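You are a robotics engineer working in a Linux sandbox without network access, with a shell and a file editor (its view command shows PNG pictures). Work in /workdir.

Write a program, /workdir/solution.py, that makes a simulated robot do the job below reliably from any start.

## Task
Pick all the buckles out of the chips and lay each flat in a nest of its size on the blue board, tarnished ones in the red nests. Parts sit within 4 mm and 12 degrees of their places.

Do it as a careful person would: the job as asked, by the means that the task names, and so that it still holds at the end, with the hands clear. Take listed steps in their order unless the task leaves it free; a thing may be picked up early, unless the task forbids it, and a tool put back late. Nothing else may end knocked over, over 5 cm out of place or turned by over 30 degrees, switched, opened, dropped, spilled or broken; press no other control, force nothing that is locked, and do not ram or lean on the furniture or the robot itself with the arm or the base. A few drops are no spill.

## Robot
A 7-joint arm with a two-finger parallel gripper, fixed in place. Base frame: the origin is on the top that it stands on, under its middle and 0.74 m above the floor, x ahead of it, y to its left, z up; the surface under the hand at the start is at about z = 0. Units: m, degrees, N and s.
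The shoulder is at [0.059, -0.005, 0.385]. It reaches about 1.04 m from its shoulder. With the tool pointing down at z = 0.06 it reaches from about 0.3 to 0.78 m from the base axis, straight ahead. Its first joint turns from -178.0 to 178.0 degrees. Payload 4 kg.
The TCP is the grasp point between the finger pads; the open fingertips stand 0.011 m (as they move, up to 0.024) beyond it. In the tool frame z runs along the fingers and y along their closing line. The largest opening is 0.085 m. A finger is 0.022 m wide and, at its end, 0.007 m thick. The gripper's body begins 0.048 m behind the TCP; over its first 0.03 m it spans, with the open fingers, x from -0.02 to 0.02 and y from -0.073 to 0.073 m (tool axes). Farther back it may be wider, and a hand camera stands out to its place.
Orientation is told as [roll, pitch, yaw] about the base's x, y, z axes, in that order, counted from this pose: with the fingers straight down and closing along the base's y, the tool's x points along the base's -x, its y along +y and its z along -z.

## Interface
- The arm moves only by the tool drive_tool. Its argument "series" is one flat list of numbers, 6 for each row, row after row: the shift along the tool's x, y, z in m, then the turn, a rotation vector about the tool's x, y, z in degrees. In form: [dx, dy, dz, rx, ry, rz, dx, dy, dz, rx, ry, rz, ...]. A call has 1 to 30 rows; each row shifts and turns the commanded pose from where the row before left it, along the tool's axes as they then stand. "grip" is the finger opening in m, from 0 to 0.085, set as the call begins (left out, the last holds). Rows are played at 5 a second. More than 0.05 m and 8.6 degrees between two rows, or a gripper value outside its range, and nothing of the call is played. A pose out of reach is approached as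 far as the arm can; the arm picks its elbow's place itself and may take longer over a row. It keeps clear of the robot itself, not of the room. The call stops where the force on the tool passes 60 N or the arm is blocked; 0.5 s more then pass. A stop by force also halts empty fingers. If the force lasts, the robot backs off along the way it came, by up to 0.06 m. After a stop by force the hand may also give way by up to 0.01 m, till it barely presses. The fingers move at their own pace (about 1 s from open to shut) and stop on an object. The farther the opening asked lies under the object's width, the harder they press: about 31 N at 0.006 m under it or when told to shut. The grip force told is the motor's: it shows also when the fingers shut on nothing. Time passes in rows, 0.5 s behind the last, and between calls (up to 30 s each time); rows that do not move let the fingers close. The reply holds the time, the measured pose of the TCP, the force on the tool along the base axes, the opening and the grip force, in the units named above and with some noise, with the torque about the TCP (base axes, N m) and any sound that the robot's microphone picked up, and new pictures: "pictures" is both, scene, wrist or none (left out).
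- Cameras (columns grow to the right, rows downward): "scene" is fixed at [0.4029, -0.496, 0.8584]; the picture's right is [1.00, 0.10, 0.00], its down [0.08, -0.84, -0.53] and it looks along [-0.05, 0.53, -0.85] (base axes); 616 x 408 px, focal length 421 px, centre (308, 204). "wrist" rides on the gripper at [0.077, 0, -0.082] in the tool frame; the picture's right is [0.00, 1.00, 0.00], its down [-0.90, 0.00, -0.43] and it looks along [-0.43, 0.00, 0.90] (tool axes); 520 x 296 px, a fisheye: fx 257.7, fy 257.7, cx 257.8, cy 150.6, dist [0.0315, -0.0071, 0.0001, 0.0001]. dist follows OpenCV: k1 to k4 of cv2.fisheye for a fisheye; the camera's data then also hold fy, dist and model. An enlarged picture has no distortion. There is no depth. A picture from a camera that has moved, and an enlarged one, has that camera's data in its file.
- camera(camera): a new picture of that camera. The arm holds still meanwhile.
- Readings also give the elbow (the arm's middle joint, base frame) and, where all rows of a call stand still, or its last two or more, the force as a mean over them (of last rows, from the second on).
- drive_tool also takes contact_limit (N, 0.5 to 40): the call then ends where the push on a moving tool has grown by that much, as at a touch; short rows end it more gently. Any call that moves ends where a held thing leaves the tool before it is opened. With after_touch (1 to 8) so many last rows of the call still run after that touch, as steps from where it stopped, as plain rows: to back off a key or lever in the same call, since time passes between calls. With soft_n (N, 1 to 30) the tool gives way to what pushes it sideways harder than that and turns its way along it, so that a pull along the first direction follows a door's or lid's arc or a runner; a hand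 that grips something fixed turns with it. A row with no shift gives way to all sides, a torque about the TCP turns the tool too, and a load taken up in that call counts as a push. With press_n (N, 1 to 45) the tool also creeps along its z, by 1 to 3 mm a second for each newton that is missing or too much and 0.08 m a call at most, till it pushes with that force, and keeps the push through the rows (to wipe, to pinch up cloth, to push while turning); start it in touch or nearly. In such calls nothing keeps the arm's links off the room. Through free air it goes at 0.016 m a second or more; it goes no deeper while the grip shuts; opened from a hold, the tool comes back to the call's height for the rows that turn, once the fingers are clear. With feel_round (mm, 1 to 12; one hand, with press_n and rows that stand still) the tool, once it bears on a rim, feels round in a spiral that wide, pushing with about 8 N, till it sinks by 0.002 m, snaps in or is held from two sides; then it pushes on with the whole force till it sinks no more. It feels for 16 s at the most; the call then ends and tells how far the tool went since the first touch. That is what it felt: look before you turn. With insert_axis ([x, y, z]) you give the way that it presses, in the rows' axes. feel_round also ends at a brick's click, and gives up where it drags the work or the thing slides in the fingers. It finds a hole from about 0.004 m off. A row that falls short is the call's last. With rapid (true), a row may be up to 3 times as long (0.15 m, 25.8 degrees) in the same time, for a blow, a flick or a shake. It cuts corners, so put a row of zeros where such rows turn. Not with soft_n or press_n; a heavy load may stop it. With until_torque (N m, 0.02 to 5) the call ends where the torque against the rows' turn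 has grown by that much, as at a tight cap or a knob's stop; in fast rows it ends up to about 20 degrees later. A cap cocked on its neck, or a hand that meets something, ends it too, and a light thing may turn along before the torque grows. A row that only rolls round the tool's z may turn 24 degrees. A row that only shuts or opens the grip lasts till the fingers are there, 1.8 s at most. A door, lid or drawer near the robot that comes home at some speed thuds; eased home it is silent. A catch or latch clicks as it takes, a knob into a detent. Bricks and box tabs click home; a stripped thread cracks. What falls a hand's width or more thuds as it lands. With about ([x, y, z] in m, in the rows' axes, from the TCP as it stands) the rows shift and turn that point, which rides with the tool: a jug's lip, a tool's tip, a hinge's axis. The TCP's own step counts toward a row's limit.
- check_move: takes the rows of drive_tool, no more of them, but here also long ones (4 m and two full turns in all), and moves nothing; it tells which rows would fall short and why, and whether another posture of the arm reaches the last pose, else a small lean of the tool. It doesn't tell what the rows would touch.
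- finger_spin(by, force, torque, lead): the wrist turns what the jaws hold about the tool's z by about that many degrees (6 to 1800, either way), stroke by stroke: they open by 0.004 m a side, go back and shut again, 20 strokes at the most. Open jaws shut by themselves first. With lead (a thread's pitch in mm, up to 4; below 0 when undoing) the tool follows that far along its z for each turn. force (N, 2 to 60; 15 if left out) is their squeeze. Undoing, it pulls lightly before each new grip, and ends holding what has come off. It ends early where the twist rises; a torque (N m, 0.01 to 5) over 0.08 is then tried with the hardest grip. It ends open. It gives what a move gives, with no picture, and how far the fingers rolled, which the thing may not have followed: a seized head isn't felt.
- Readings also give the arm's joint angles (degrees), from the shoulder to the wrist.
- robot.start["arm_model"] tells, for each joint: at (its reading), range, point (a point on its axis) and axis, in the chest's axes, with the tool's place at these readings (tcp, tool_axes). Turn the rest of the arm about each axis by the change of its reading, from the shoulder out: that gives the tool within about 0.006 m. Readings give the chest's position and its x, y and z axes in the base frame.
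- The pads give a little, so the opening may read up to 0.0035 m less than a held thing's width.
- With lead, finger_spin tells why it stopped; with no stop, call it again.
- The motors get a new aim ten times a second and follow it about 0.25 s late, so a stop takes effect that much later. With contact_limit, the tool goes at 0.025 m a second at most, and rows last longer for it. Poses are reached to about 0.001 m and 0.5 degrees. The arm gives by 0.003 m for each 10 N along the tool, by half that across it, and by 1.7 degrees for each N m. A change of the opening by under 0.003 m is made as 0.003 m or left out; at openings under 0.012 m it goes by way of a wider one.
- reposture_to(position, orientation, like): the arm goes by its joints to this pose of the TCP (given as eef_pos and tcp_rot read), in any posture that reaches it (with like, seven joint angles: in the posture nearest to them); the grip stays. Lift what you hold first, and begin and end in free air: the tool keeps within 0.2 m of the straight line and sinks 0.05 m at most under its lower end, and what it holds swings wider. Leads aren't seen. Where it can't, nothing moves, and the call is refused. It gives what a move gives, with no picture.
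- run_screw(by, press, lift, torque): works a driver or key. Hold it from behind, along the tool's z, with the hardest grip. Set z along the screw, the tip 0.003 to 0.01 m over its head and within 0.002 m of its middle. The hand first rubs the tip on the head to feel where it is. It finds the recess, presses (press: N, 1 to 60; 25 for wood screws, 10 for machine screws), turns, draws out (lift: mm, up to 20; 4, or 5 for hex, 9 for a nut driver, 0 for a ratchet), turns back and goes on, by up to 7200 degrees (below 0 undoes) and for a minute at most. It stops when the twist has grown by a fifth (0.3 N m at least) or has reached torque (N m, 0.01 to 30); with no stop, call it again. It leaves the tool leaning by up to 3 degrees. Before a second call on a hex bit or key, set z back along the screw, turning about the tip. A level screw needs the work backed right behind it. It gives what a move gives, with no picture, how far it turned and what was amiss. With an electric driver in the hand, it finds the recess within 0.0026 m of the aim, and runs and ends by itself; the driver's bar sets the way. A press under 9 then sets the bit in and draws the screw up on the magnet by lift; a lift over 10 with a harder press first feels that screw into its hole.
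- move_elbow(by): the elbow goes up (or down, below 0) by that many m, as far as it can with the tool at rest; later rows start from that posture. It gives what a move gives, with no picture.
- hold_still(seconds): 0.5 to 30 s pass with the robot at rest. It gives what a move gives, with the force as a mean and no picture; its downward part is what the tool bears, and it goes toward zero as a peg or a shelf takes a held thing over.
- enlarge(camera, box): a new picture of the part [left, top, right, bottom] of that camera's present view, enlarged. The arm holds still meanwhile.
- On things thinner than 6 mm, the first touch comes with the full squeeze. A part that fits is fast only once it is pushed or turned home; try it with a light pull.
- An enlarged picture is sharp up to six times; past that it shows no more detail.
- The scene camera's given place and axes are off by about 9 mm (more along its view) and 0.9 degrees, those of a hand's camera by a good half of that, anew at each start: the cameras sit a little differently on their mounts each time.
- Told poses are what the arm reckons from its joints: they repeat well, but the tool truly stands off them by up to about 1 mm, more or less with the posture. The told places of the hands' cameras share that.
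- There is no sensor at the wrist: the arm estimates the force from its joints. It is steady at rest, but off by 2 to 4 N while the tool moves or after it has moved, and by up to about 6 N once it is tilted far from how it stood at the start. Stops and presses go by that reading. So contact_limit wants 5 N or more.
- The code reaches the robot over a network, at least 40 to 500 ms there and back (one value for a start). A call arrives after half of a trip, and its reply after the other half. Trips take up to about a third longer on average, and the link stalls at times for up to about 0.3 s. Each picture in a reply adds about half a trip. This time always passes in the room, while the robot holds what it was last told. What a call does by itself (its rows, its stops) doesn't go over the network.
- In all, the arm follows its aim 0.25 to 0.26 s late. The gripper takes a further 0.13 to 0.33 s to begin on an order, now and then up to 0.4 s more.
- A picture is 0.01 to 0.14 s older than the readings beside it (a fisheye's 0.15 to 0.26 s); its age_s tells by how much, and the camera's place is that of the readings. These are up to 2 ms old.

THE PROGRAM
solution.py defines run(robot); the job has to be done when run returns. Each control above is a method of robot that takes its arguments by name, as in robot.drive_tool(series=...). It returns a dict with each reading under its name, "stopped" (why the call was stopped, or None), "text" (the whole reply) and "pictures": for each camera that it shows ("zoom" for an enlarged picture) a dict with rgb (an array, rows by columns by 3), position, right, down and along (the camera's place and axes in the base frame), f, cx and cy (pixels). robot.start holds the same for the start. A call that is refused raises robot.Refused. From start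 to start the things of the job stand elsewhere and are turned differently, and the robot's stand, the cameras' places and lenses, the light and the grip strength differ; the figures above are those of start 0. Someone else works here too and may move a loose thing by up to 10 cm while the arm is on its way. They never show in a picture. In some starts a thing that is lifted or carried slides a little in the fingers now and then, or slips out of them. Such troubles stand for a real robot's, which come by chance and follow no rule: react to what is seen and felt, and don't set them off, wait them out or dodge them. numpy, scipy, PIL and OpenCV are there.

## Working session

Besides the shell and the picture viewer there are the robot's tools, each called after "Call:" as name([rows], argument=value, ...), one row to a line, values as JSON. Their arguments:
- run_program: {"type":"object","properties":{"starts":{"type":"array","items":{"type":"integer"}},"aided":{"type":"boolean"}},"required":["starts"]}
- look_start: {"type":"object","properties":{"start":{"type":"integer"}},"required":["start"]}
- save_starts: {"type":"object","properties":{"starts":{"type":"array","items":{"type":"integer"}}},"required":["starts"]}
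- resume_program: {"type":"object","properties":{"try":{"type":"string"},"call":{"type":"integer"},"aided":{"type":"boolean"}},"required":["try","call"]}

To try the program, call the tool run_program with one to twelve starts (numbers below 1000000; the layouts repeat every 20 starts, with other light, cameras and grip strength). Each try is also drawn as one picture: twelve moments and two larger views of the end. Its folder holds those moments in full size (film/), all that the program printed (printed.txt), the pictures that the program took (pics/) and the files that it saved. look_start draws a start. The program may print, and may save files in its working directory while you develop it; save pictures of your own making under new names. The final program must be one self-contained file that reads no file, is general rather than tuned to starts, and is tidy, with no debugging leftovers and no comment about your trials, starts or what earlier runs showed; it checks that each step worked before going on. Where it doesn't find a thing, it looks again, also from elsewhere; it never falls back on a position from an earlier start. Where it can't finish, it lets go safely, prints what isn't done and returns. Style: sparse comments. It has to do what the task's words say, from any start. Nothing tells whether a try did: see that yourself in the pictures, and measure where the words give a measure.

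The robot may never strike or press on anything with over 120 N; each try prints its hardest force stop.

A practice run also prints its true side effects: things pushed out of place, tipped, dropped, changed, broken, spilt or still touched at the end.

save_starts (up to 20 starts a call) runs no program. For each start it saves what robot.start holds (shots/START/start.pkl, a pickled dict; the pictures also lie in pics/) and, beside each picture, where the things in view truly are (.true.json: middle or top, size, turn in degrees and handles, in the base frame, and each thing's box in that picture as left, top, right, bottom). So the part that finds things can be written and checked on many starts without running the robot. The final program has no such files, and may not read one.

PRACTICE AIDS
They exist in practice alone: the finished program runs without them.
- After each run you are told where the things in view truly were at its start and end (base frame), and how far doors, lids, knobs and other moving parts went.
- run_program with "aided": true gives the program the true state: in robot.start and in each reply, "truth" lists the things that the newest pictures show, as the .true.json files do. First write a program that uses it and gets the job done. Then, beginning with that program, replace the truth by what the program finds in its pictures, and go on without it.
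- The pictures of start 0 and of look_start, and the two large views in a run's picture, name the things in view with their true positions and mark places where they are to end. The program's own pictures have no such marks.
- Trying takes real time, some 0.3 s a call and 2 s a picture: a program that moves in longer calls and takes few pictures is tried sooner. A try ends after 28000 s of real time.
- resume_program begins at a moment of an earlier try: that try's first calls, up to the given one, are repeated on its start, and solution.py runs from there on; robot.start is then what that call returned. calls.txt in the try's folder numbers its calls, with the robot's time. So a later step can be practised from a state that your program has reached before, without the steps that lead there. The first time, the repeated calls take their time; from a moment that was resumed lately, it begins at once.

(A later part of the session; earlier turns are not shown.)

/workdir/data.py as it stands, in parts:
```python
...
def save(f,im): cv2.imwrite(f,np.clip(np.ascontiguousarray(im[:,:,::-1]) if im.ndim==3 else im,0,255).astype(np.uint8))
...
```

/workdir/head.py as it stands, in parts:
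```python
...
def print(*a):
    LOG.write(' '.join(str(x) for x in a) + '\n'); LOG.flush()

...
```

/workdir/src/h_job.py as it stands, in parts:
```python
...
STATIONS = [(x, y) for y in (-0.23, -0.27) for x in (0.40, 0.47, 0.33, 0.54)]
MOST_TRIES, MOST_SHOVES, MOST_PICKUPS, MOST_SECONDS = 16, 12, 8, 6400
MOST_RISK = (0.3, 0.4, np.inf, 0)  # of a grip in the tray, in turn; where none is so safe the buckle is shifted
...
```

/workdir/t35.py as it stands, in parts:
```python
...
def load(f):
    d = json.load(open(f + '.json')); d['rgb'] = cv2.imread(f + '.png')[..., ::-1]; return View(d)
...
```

View /workdir/runs/028_start329/film.png

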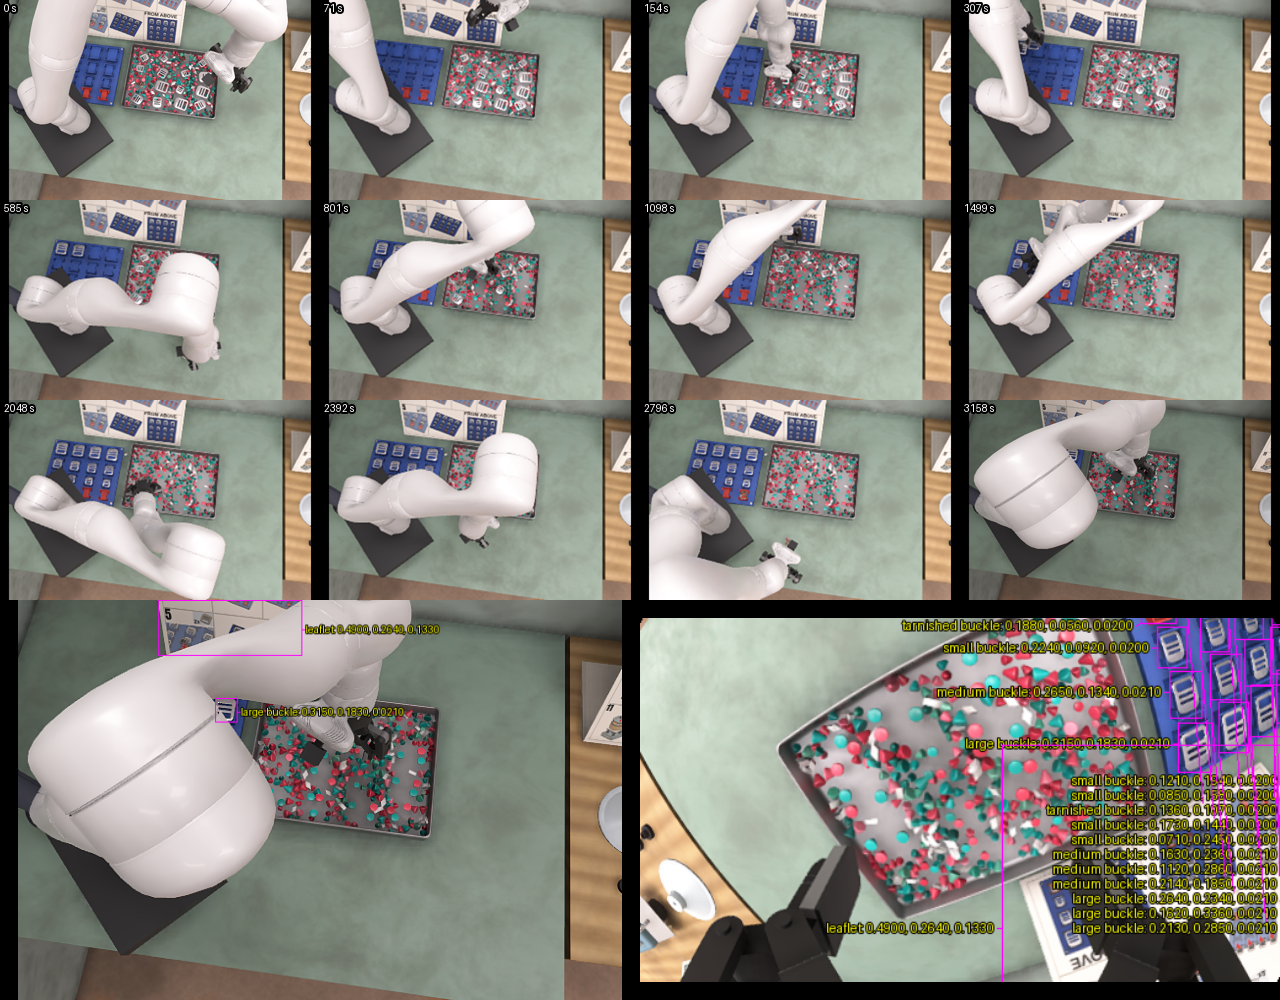

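View /workdir/runs/028_start331/film.png

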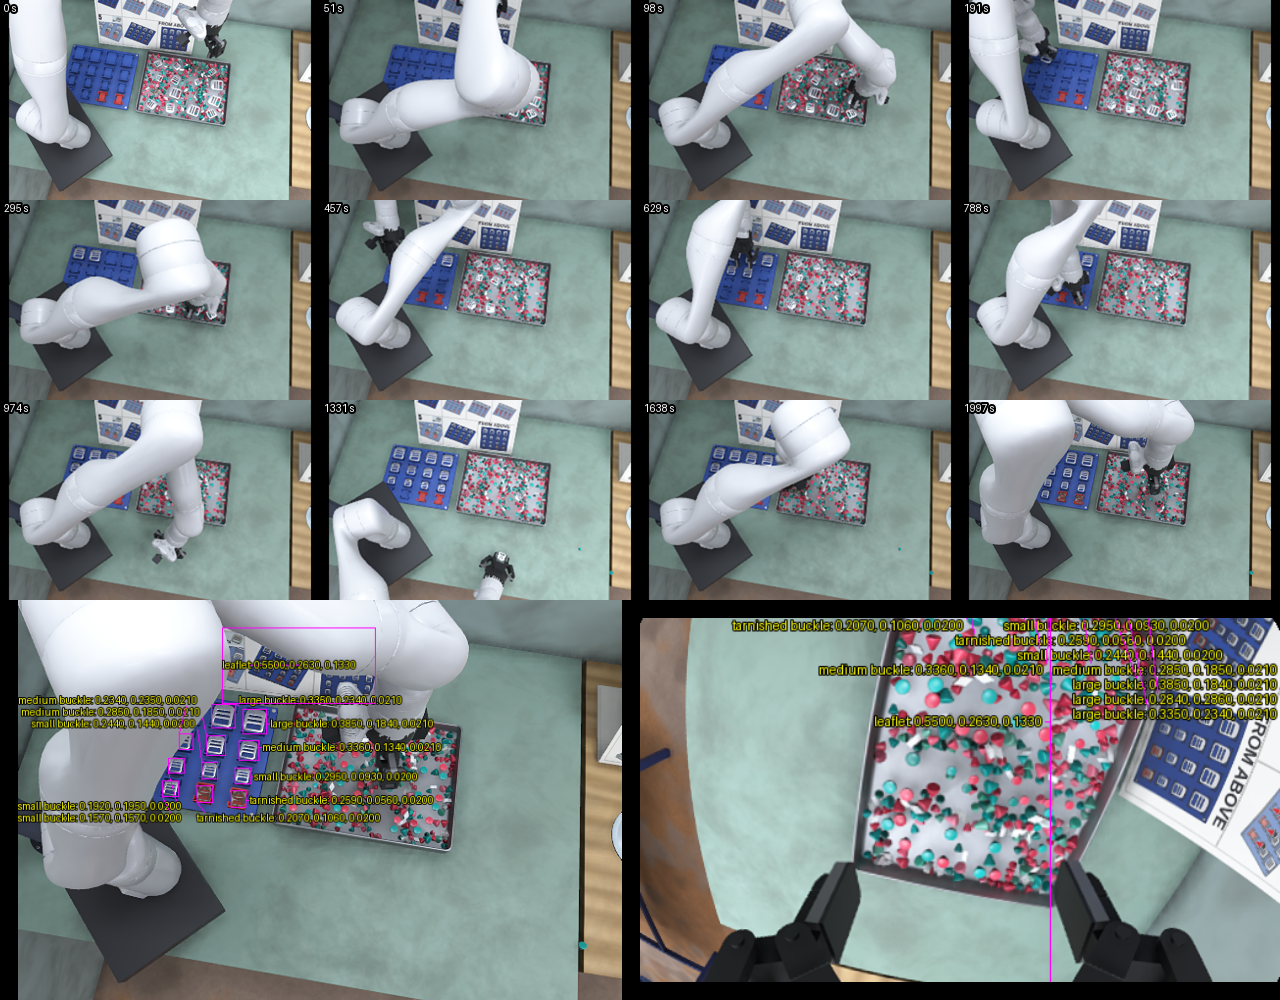

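View /workdir/runs/028_start326/film.png

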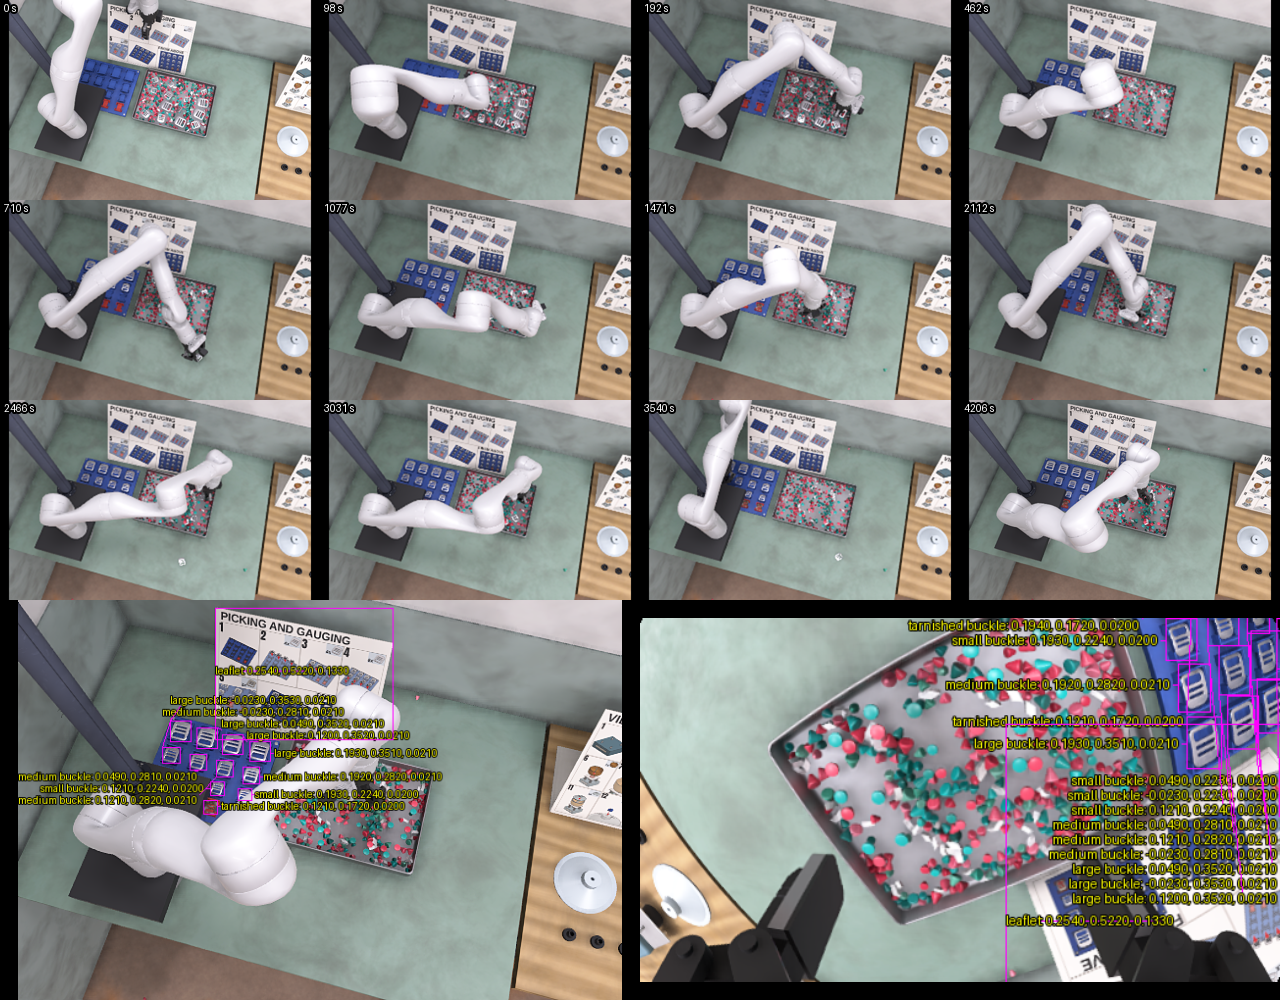

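```bash
cd /workdir && ls runs/028_start329/film; tail -5 runs/028_start329/calls.txt | cut -c1-200; for d in runs/028_start*; do echo $d $(grep -c -i -E "thud" $d/calls.txt) $(grep -c -i -E "left the|leaves|slip" $d/calls.txt); done; ls runs/028_start332/pics | tail -4
```

```text
00_0s.png
01_71s.png
02_154s.png
03_307s.png
04_585s.png
05_801s.png
06_1098s.png
07_1499s.png
08_2048s.png
09_2392s.png
10_2796s.png
11_3158s.png
2246 3153.9 s drive_tool
2247 3155.0 s hold_still
2248 3155.1 s enlarge
2249 3155.4 s check_move
2250 3158.4 s drive_tool
runs/028_start324 0 0
runs/028_start325 0 0
runs/028_start326 0 0
runs/028_start327 0 0
runs/028_start328 0 0
runs/028_start329 0 0
runs/028_start330 0 0
runs/028_start331 0 0
runs/028_start332 0 0
runs/028_start333 0 0
986_zoom.json
986_zoom.png
995_zoom.json
995_zoom.png
```

```bash
cd /workdir && python3 - <<'E'
import glob, os
from PIL import Image, ImageDraw
rows=[324,330,332]
W=160
M=Image.new('RGB',(W*9,W*2*len(rows)))
for r,s in enumerate(rows):
    fs=sorted(glob.glob(f'runs/028_start{s}/pics/*_zoom.png'),key=lambda f:int(os.path.basename(f).split('_')[0]))[-18:]
    for i,f in enumerate(fs):
        im=Image.open(f).convert('RGB'); im.thumbnail((W,W)); ImageDraw.Draw(im).text((2,2),f'{s}:{os.path.basename(f)[:4]}',fill='yellow')
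        M.paste(im,(W*(i%9),W*(2*r+i//9)))
M.save('m028.png')
E
```

```text
(no output)
```

View /workdir/m028.png

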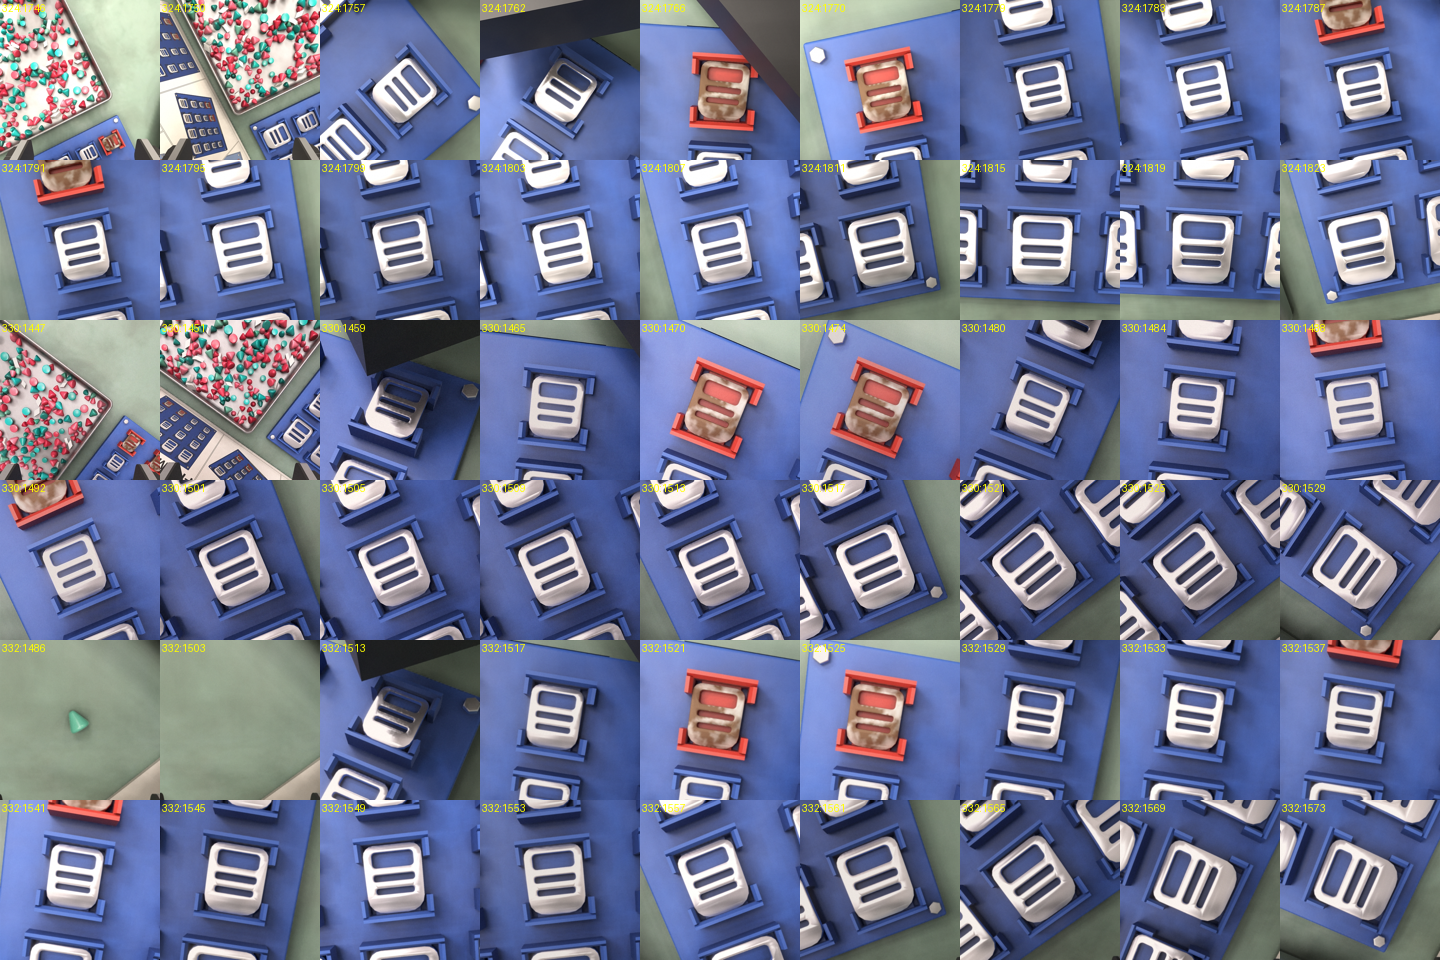

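View /workdir/runs/028_start327/film.png

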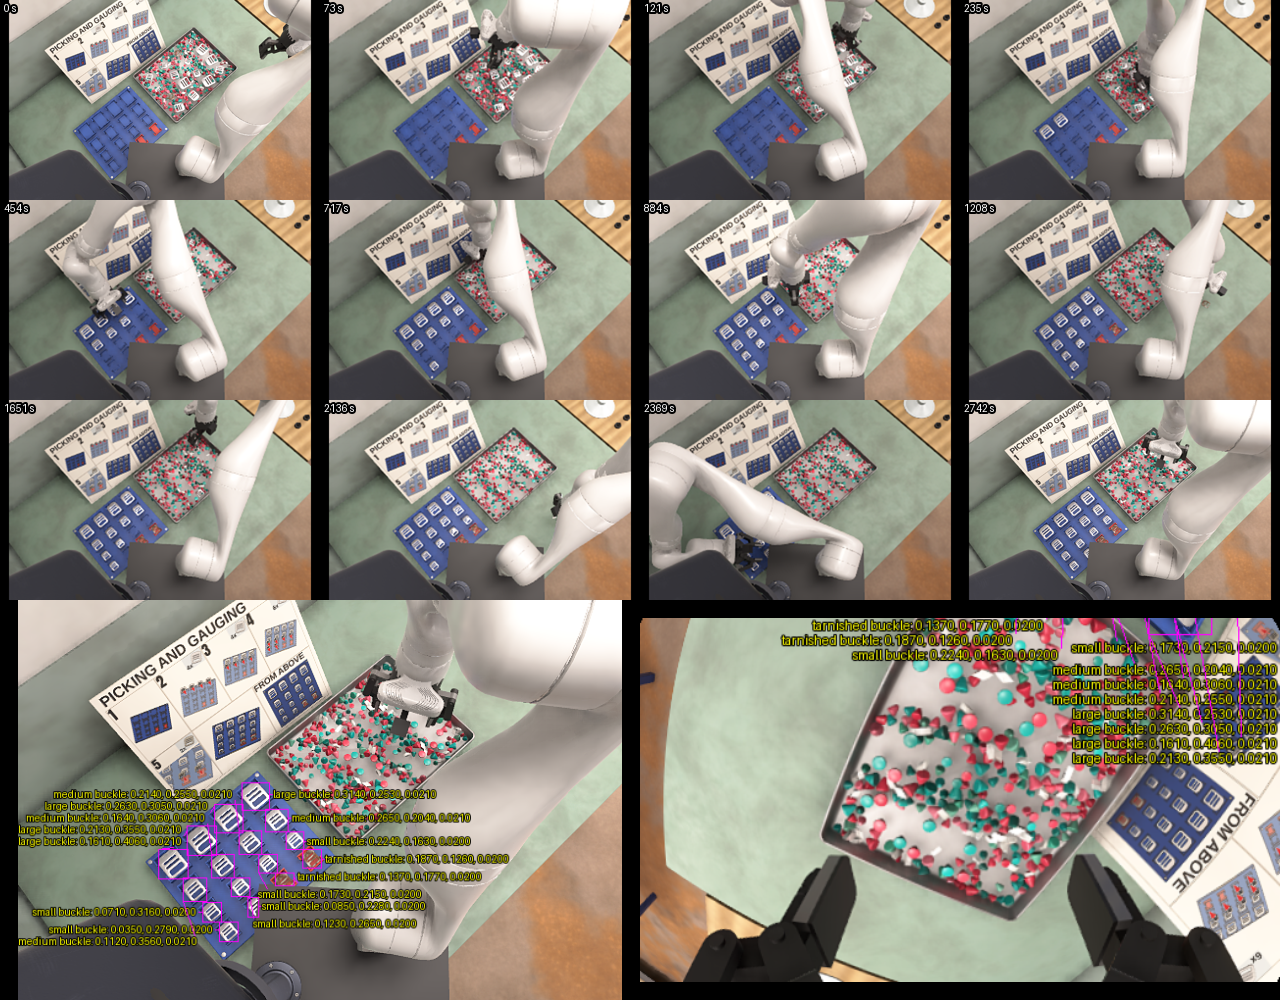

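```bash
cd /workdir && python3 - <<'E'
import glob, os, json
import numpy as np
from PIL import Image, ImageDraw
rows=[326,329,331]
W=160
M=Image.new('RGB',(W*9,W*2*len(rows)+W))
key=lambda f:int(os.path.basename(f).split('_')[0])
for r,s in enumerate(rows):
    fs=sorted(glob.glob(f'runs/028_start{s}/pics/*_zoom.png'),key=key)[-18:]
    for i,f in enumerate(fs):
        im=Image.open(f).convert('RGB'); im.thumbnail((W,W)); ImageDraw.Draw(im).text((2,2),f'{s}:{os.path.basename(f)[:4]}',fill='yellow')
        M.paste(im,(W*(i%9),W*(2*r+i//9)))
hits=[]
for f in sorted(glob.glob('runs/028_start327/pics/*_zoom.json'),key=key):
    c=json.load(open(f)); c=c.get('camera',c) if isinstance(c.get('camera'),dict) else c
    try:
        d=np.array([0.315,0.15,0.004])-c['position']; z=d@np.array(c['along'])
        u=c['f']*(d@np.array(c['right']))/z+c['cx']; v=c['f']*(d@np.array(c['down']))/z+c['cy']
    except Exception as e: print(c); break
    im=Image.open(f[:-4]+'png')
    if z>0 and 30<u<im.width-30 and 30<v<im.height-30: hits.append((f,u,v,c['f']/z))
for i,(f,u,v,k) in enumerate(hits[-9:]):
    h=0.03*k; im=Image.open(f[:-4]+'png').convert('RGB').crop((int(u-h),int(v-h),int(u+h),int(v+h))).resize((W,W)); ImageDraw.Draw(im).text((2,2),'327:'+os.path.basename(f)[:4],fill='yellow'); M.paste(im,(W*i,W*6))
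M.save('m028b.png')
E
cat runs/028_start3*/calls.txt | awk '{$1="";$2="";$3="";print}' | sort | uniq -c | sort -rn | head
```

```text
  10077    drive_tool
   2454    check_move
   2154    hold_still
   2104    enlarge
    327    move_elbow
     50    camera
     31    reposture_to
```

View /workdir/m028b.png

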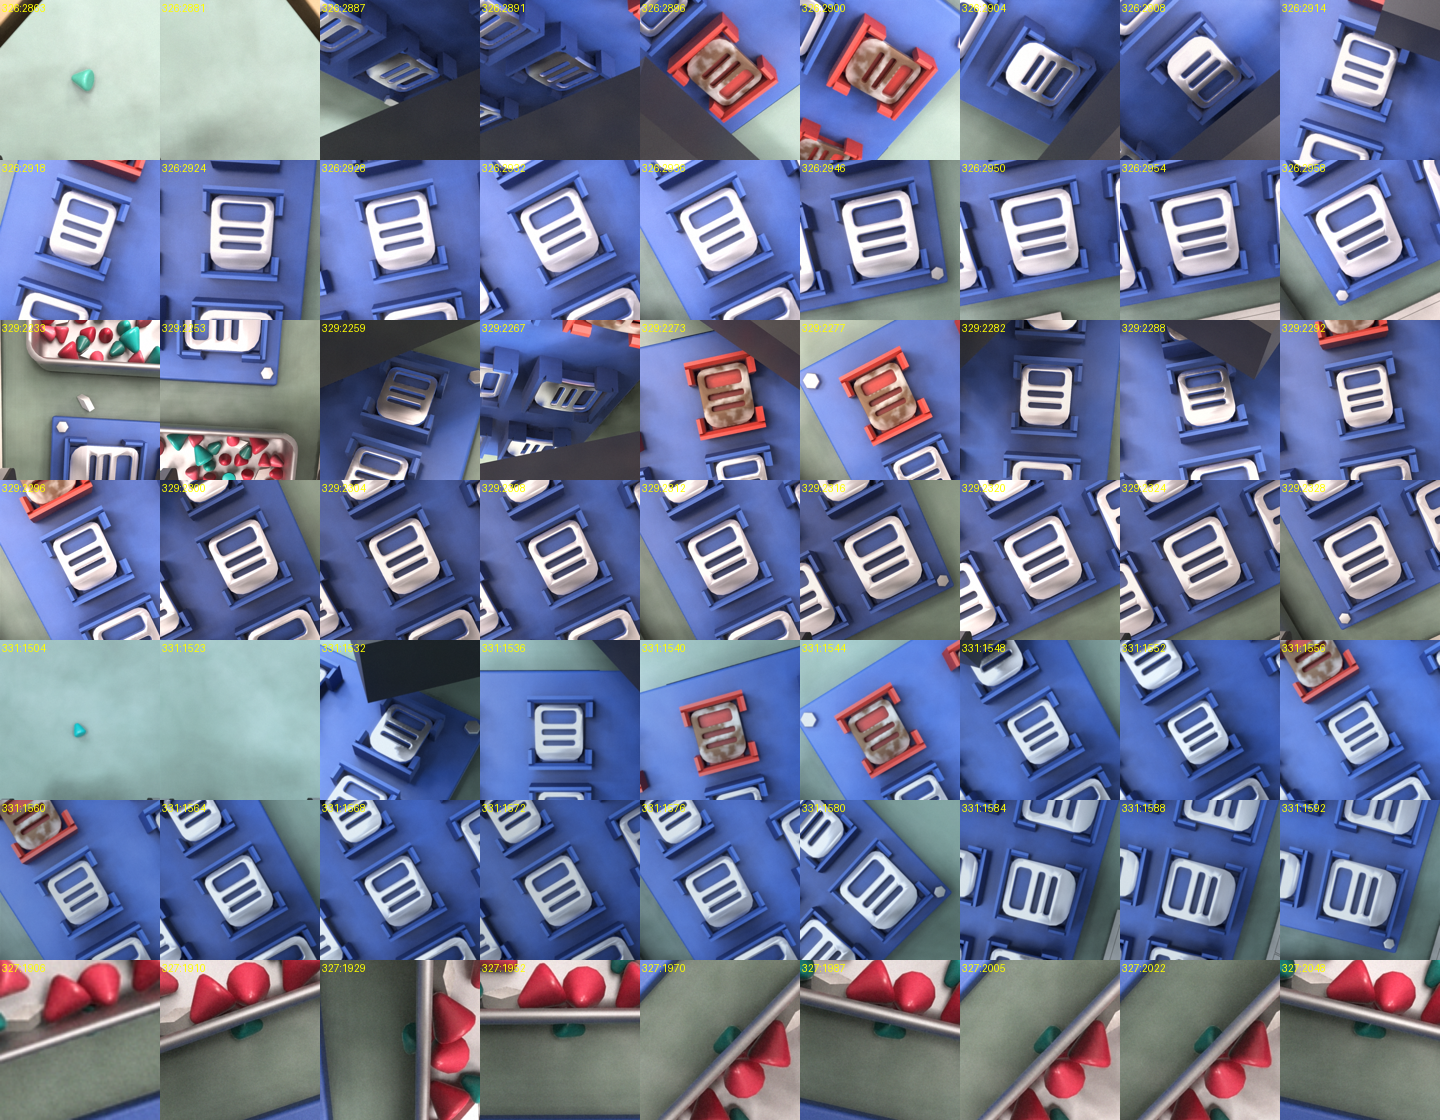

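```bash
cd /workdir && sed -i 's/= 16, 12, 8, 6400/= 16, 12, 8, 24000/' src/h_job.py && python3 build.py final && python3 -m py_compile solution.py && diff solution.py runs/028_start324/solution.py; grep -n -E "note\(|keep\(|truth|DEV|[^_]open\(" solution.py; python3 -c "import solution; print(callable(solution.run))"
```

```text
1680c1680
< MOST_TRIES, MOST_SHOVES, MOST_PICKUPS, MOST_SECONDS = 16, 12, 8, 24000
---
> MOST_TRIES, MOST_SHOVES, MOST_PICKUPS, MOST_SECONDS = 16, 12, 8, 6400
True
```

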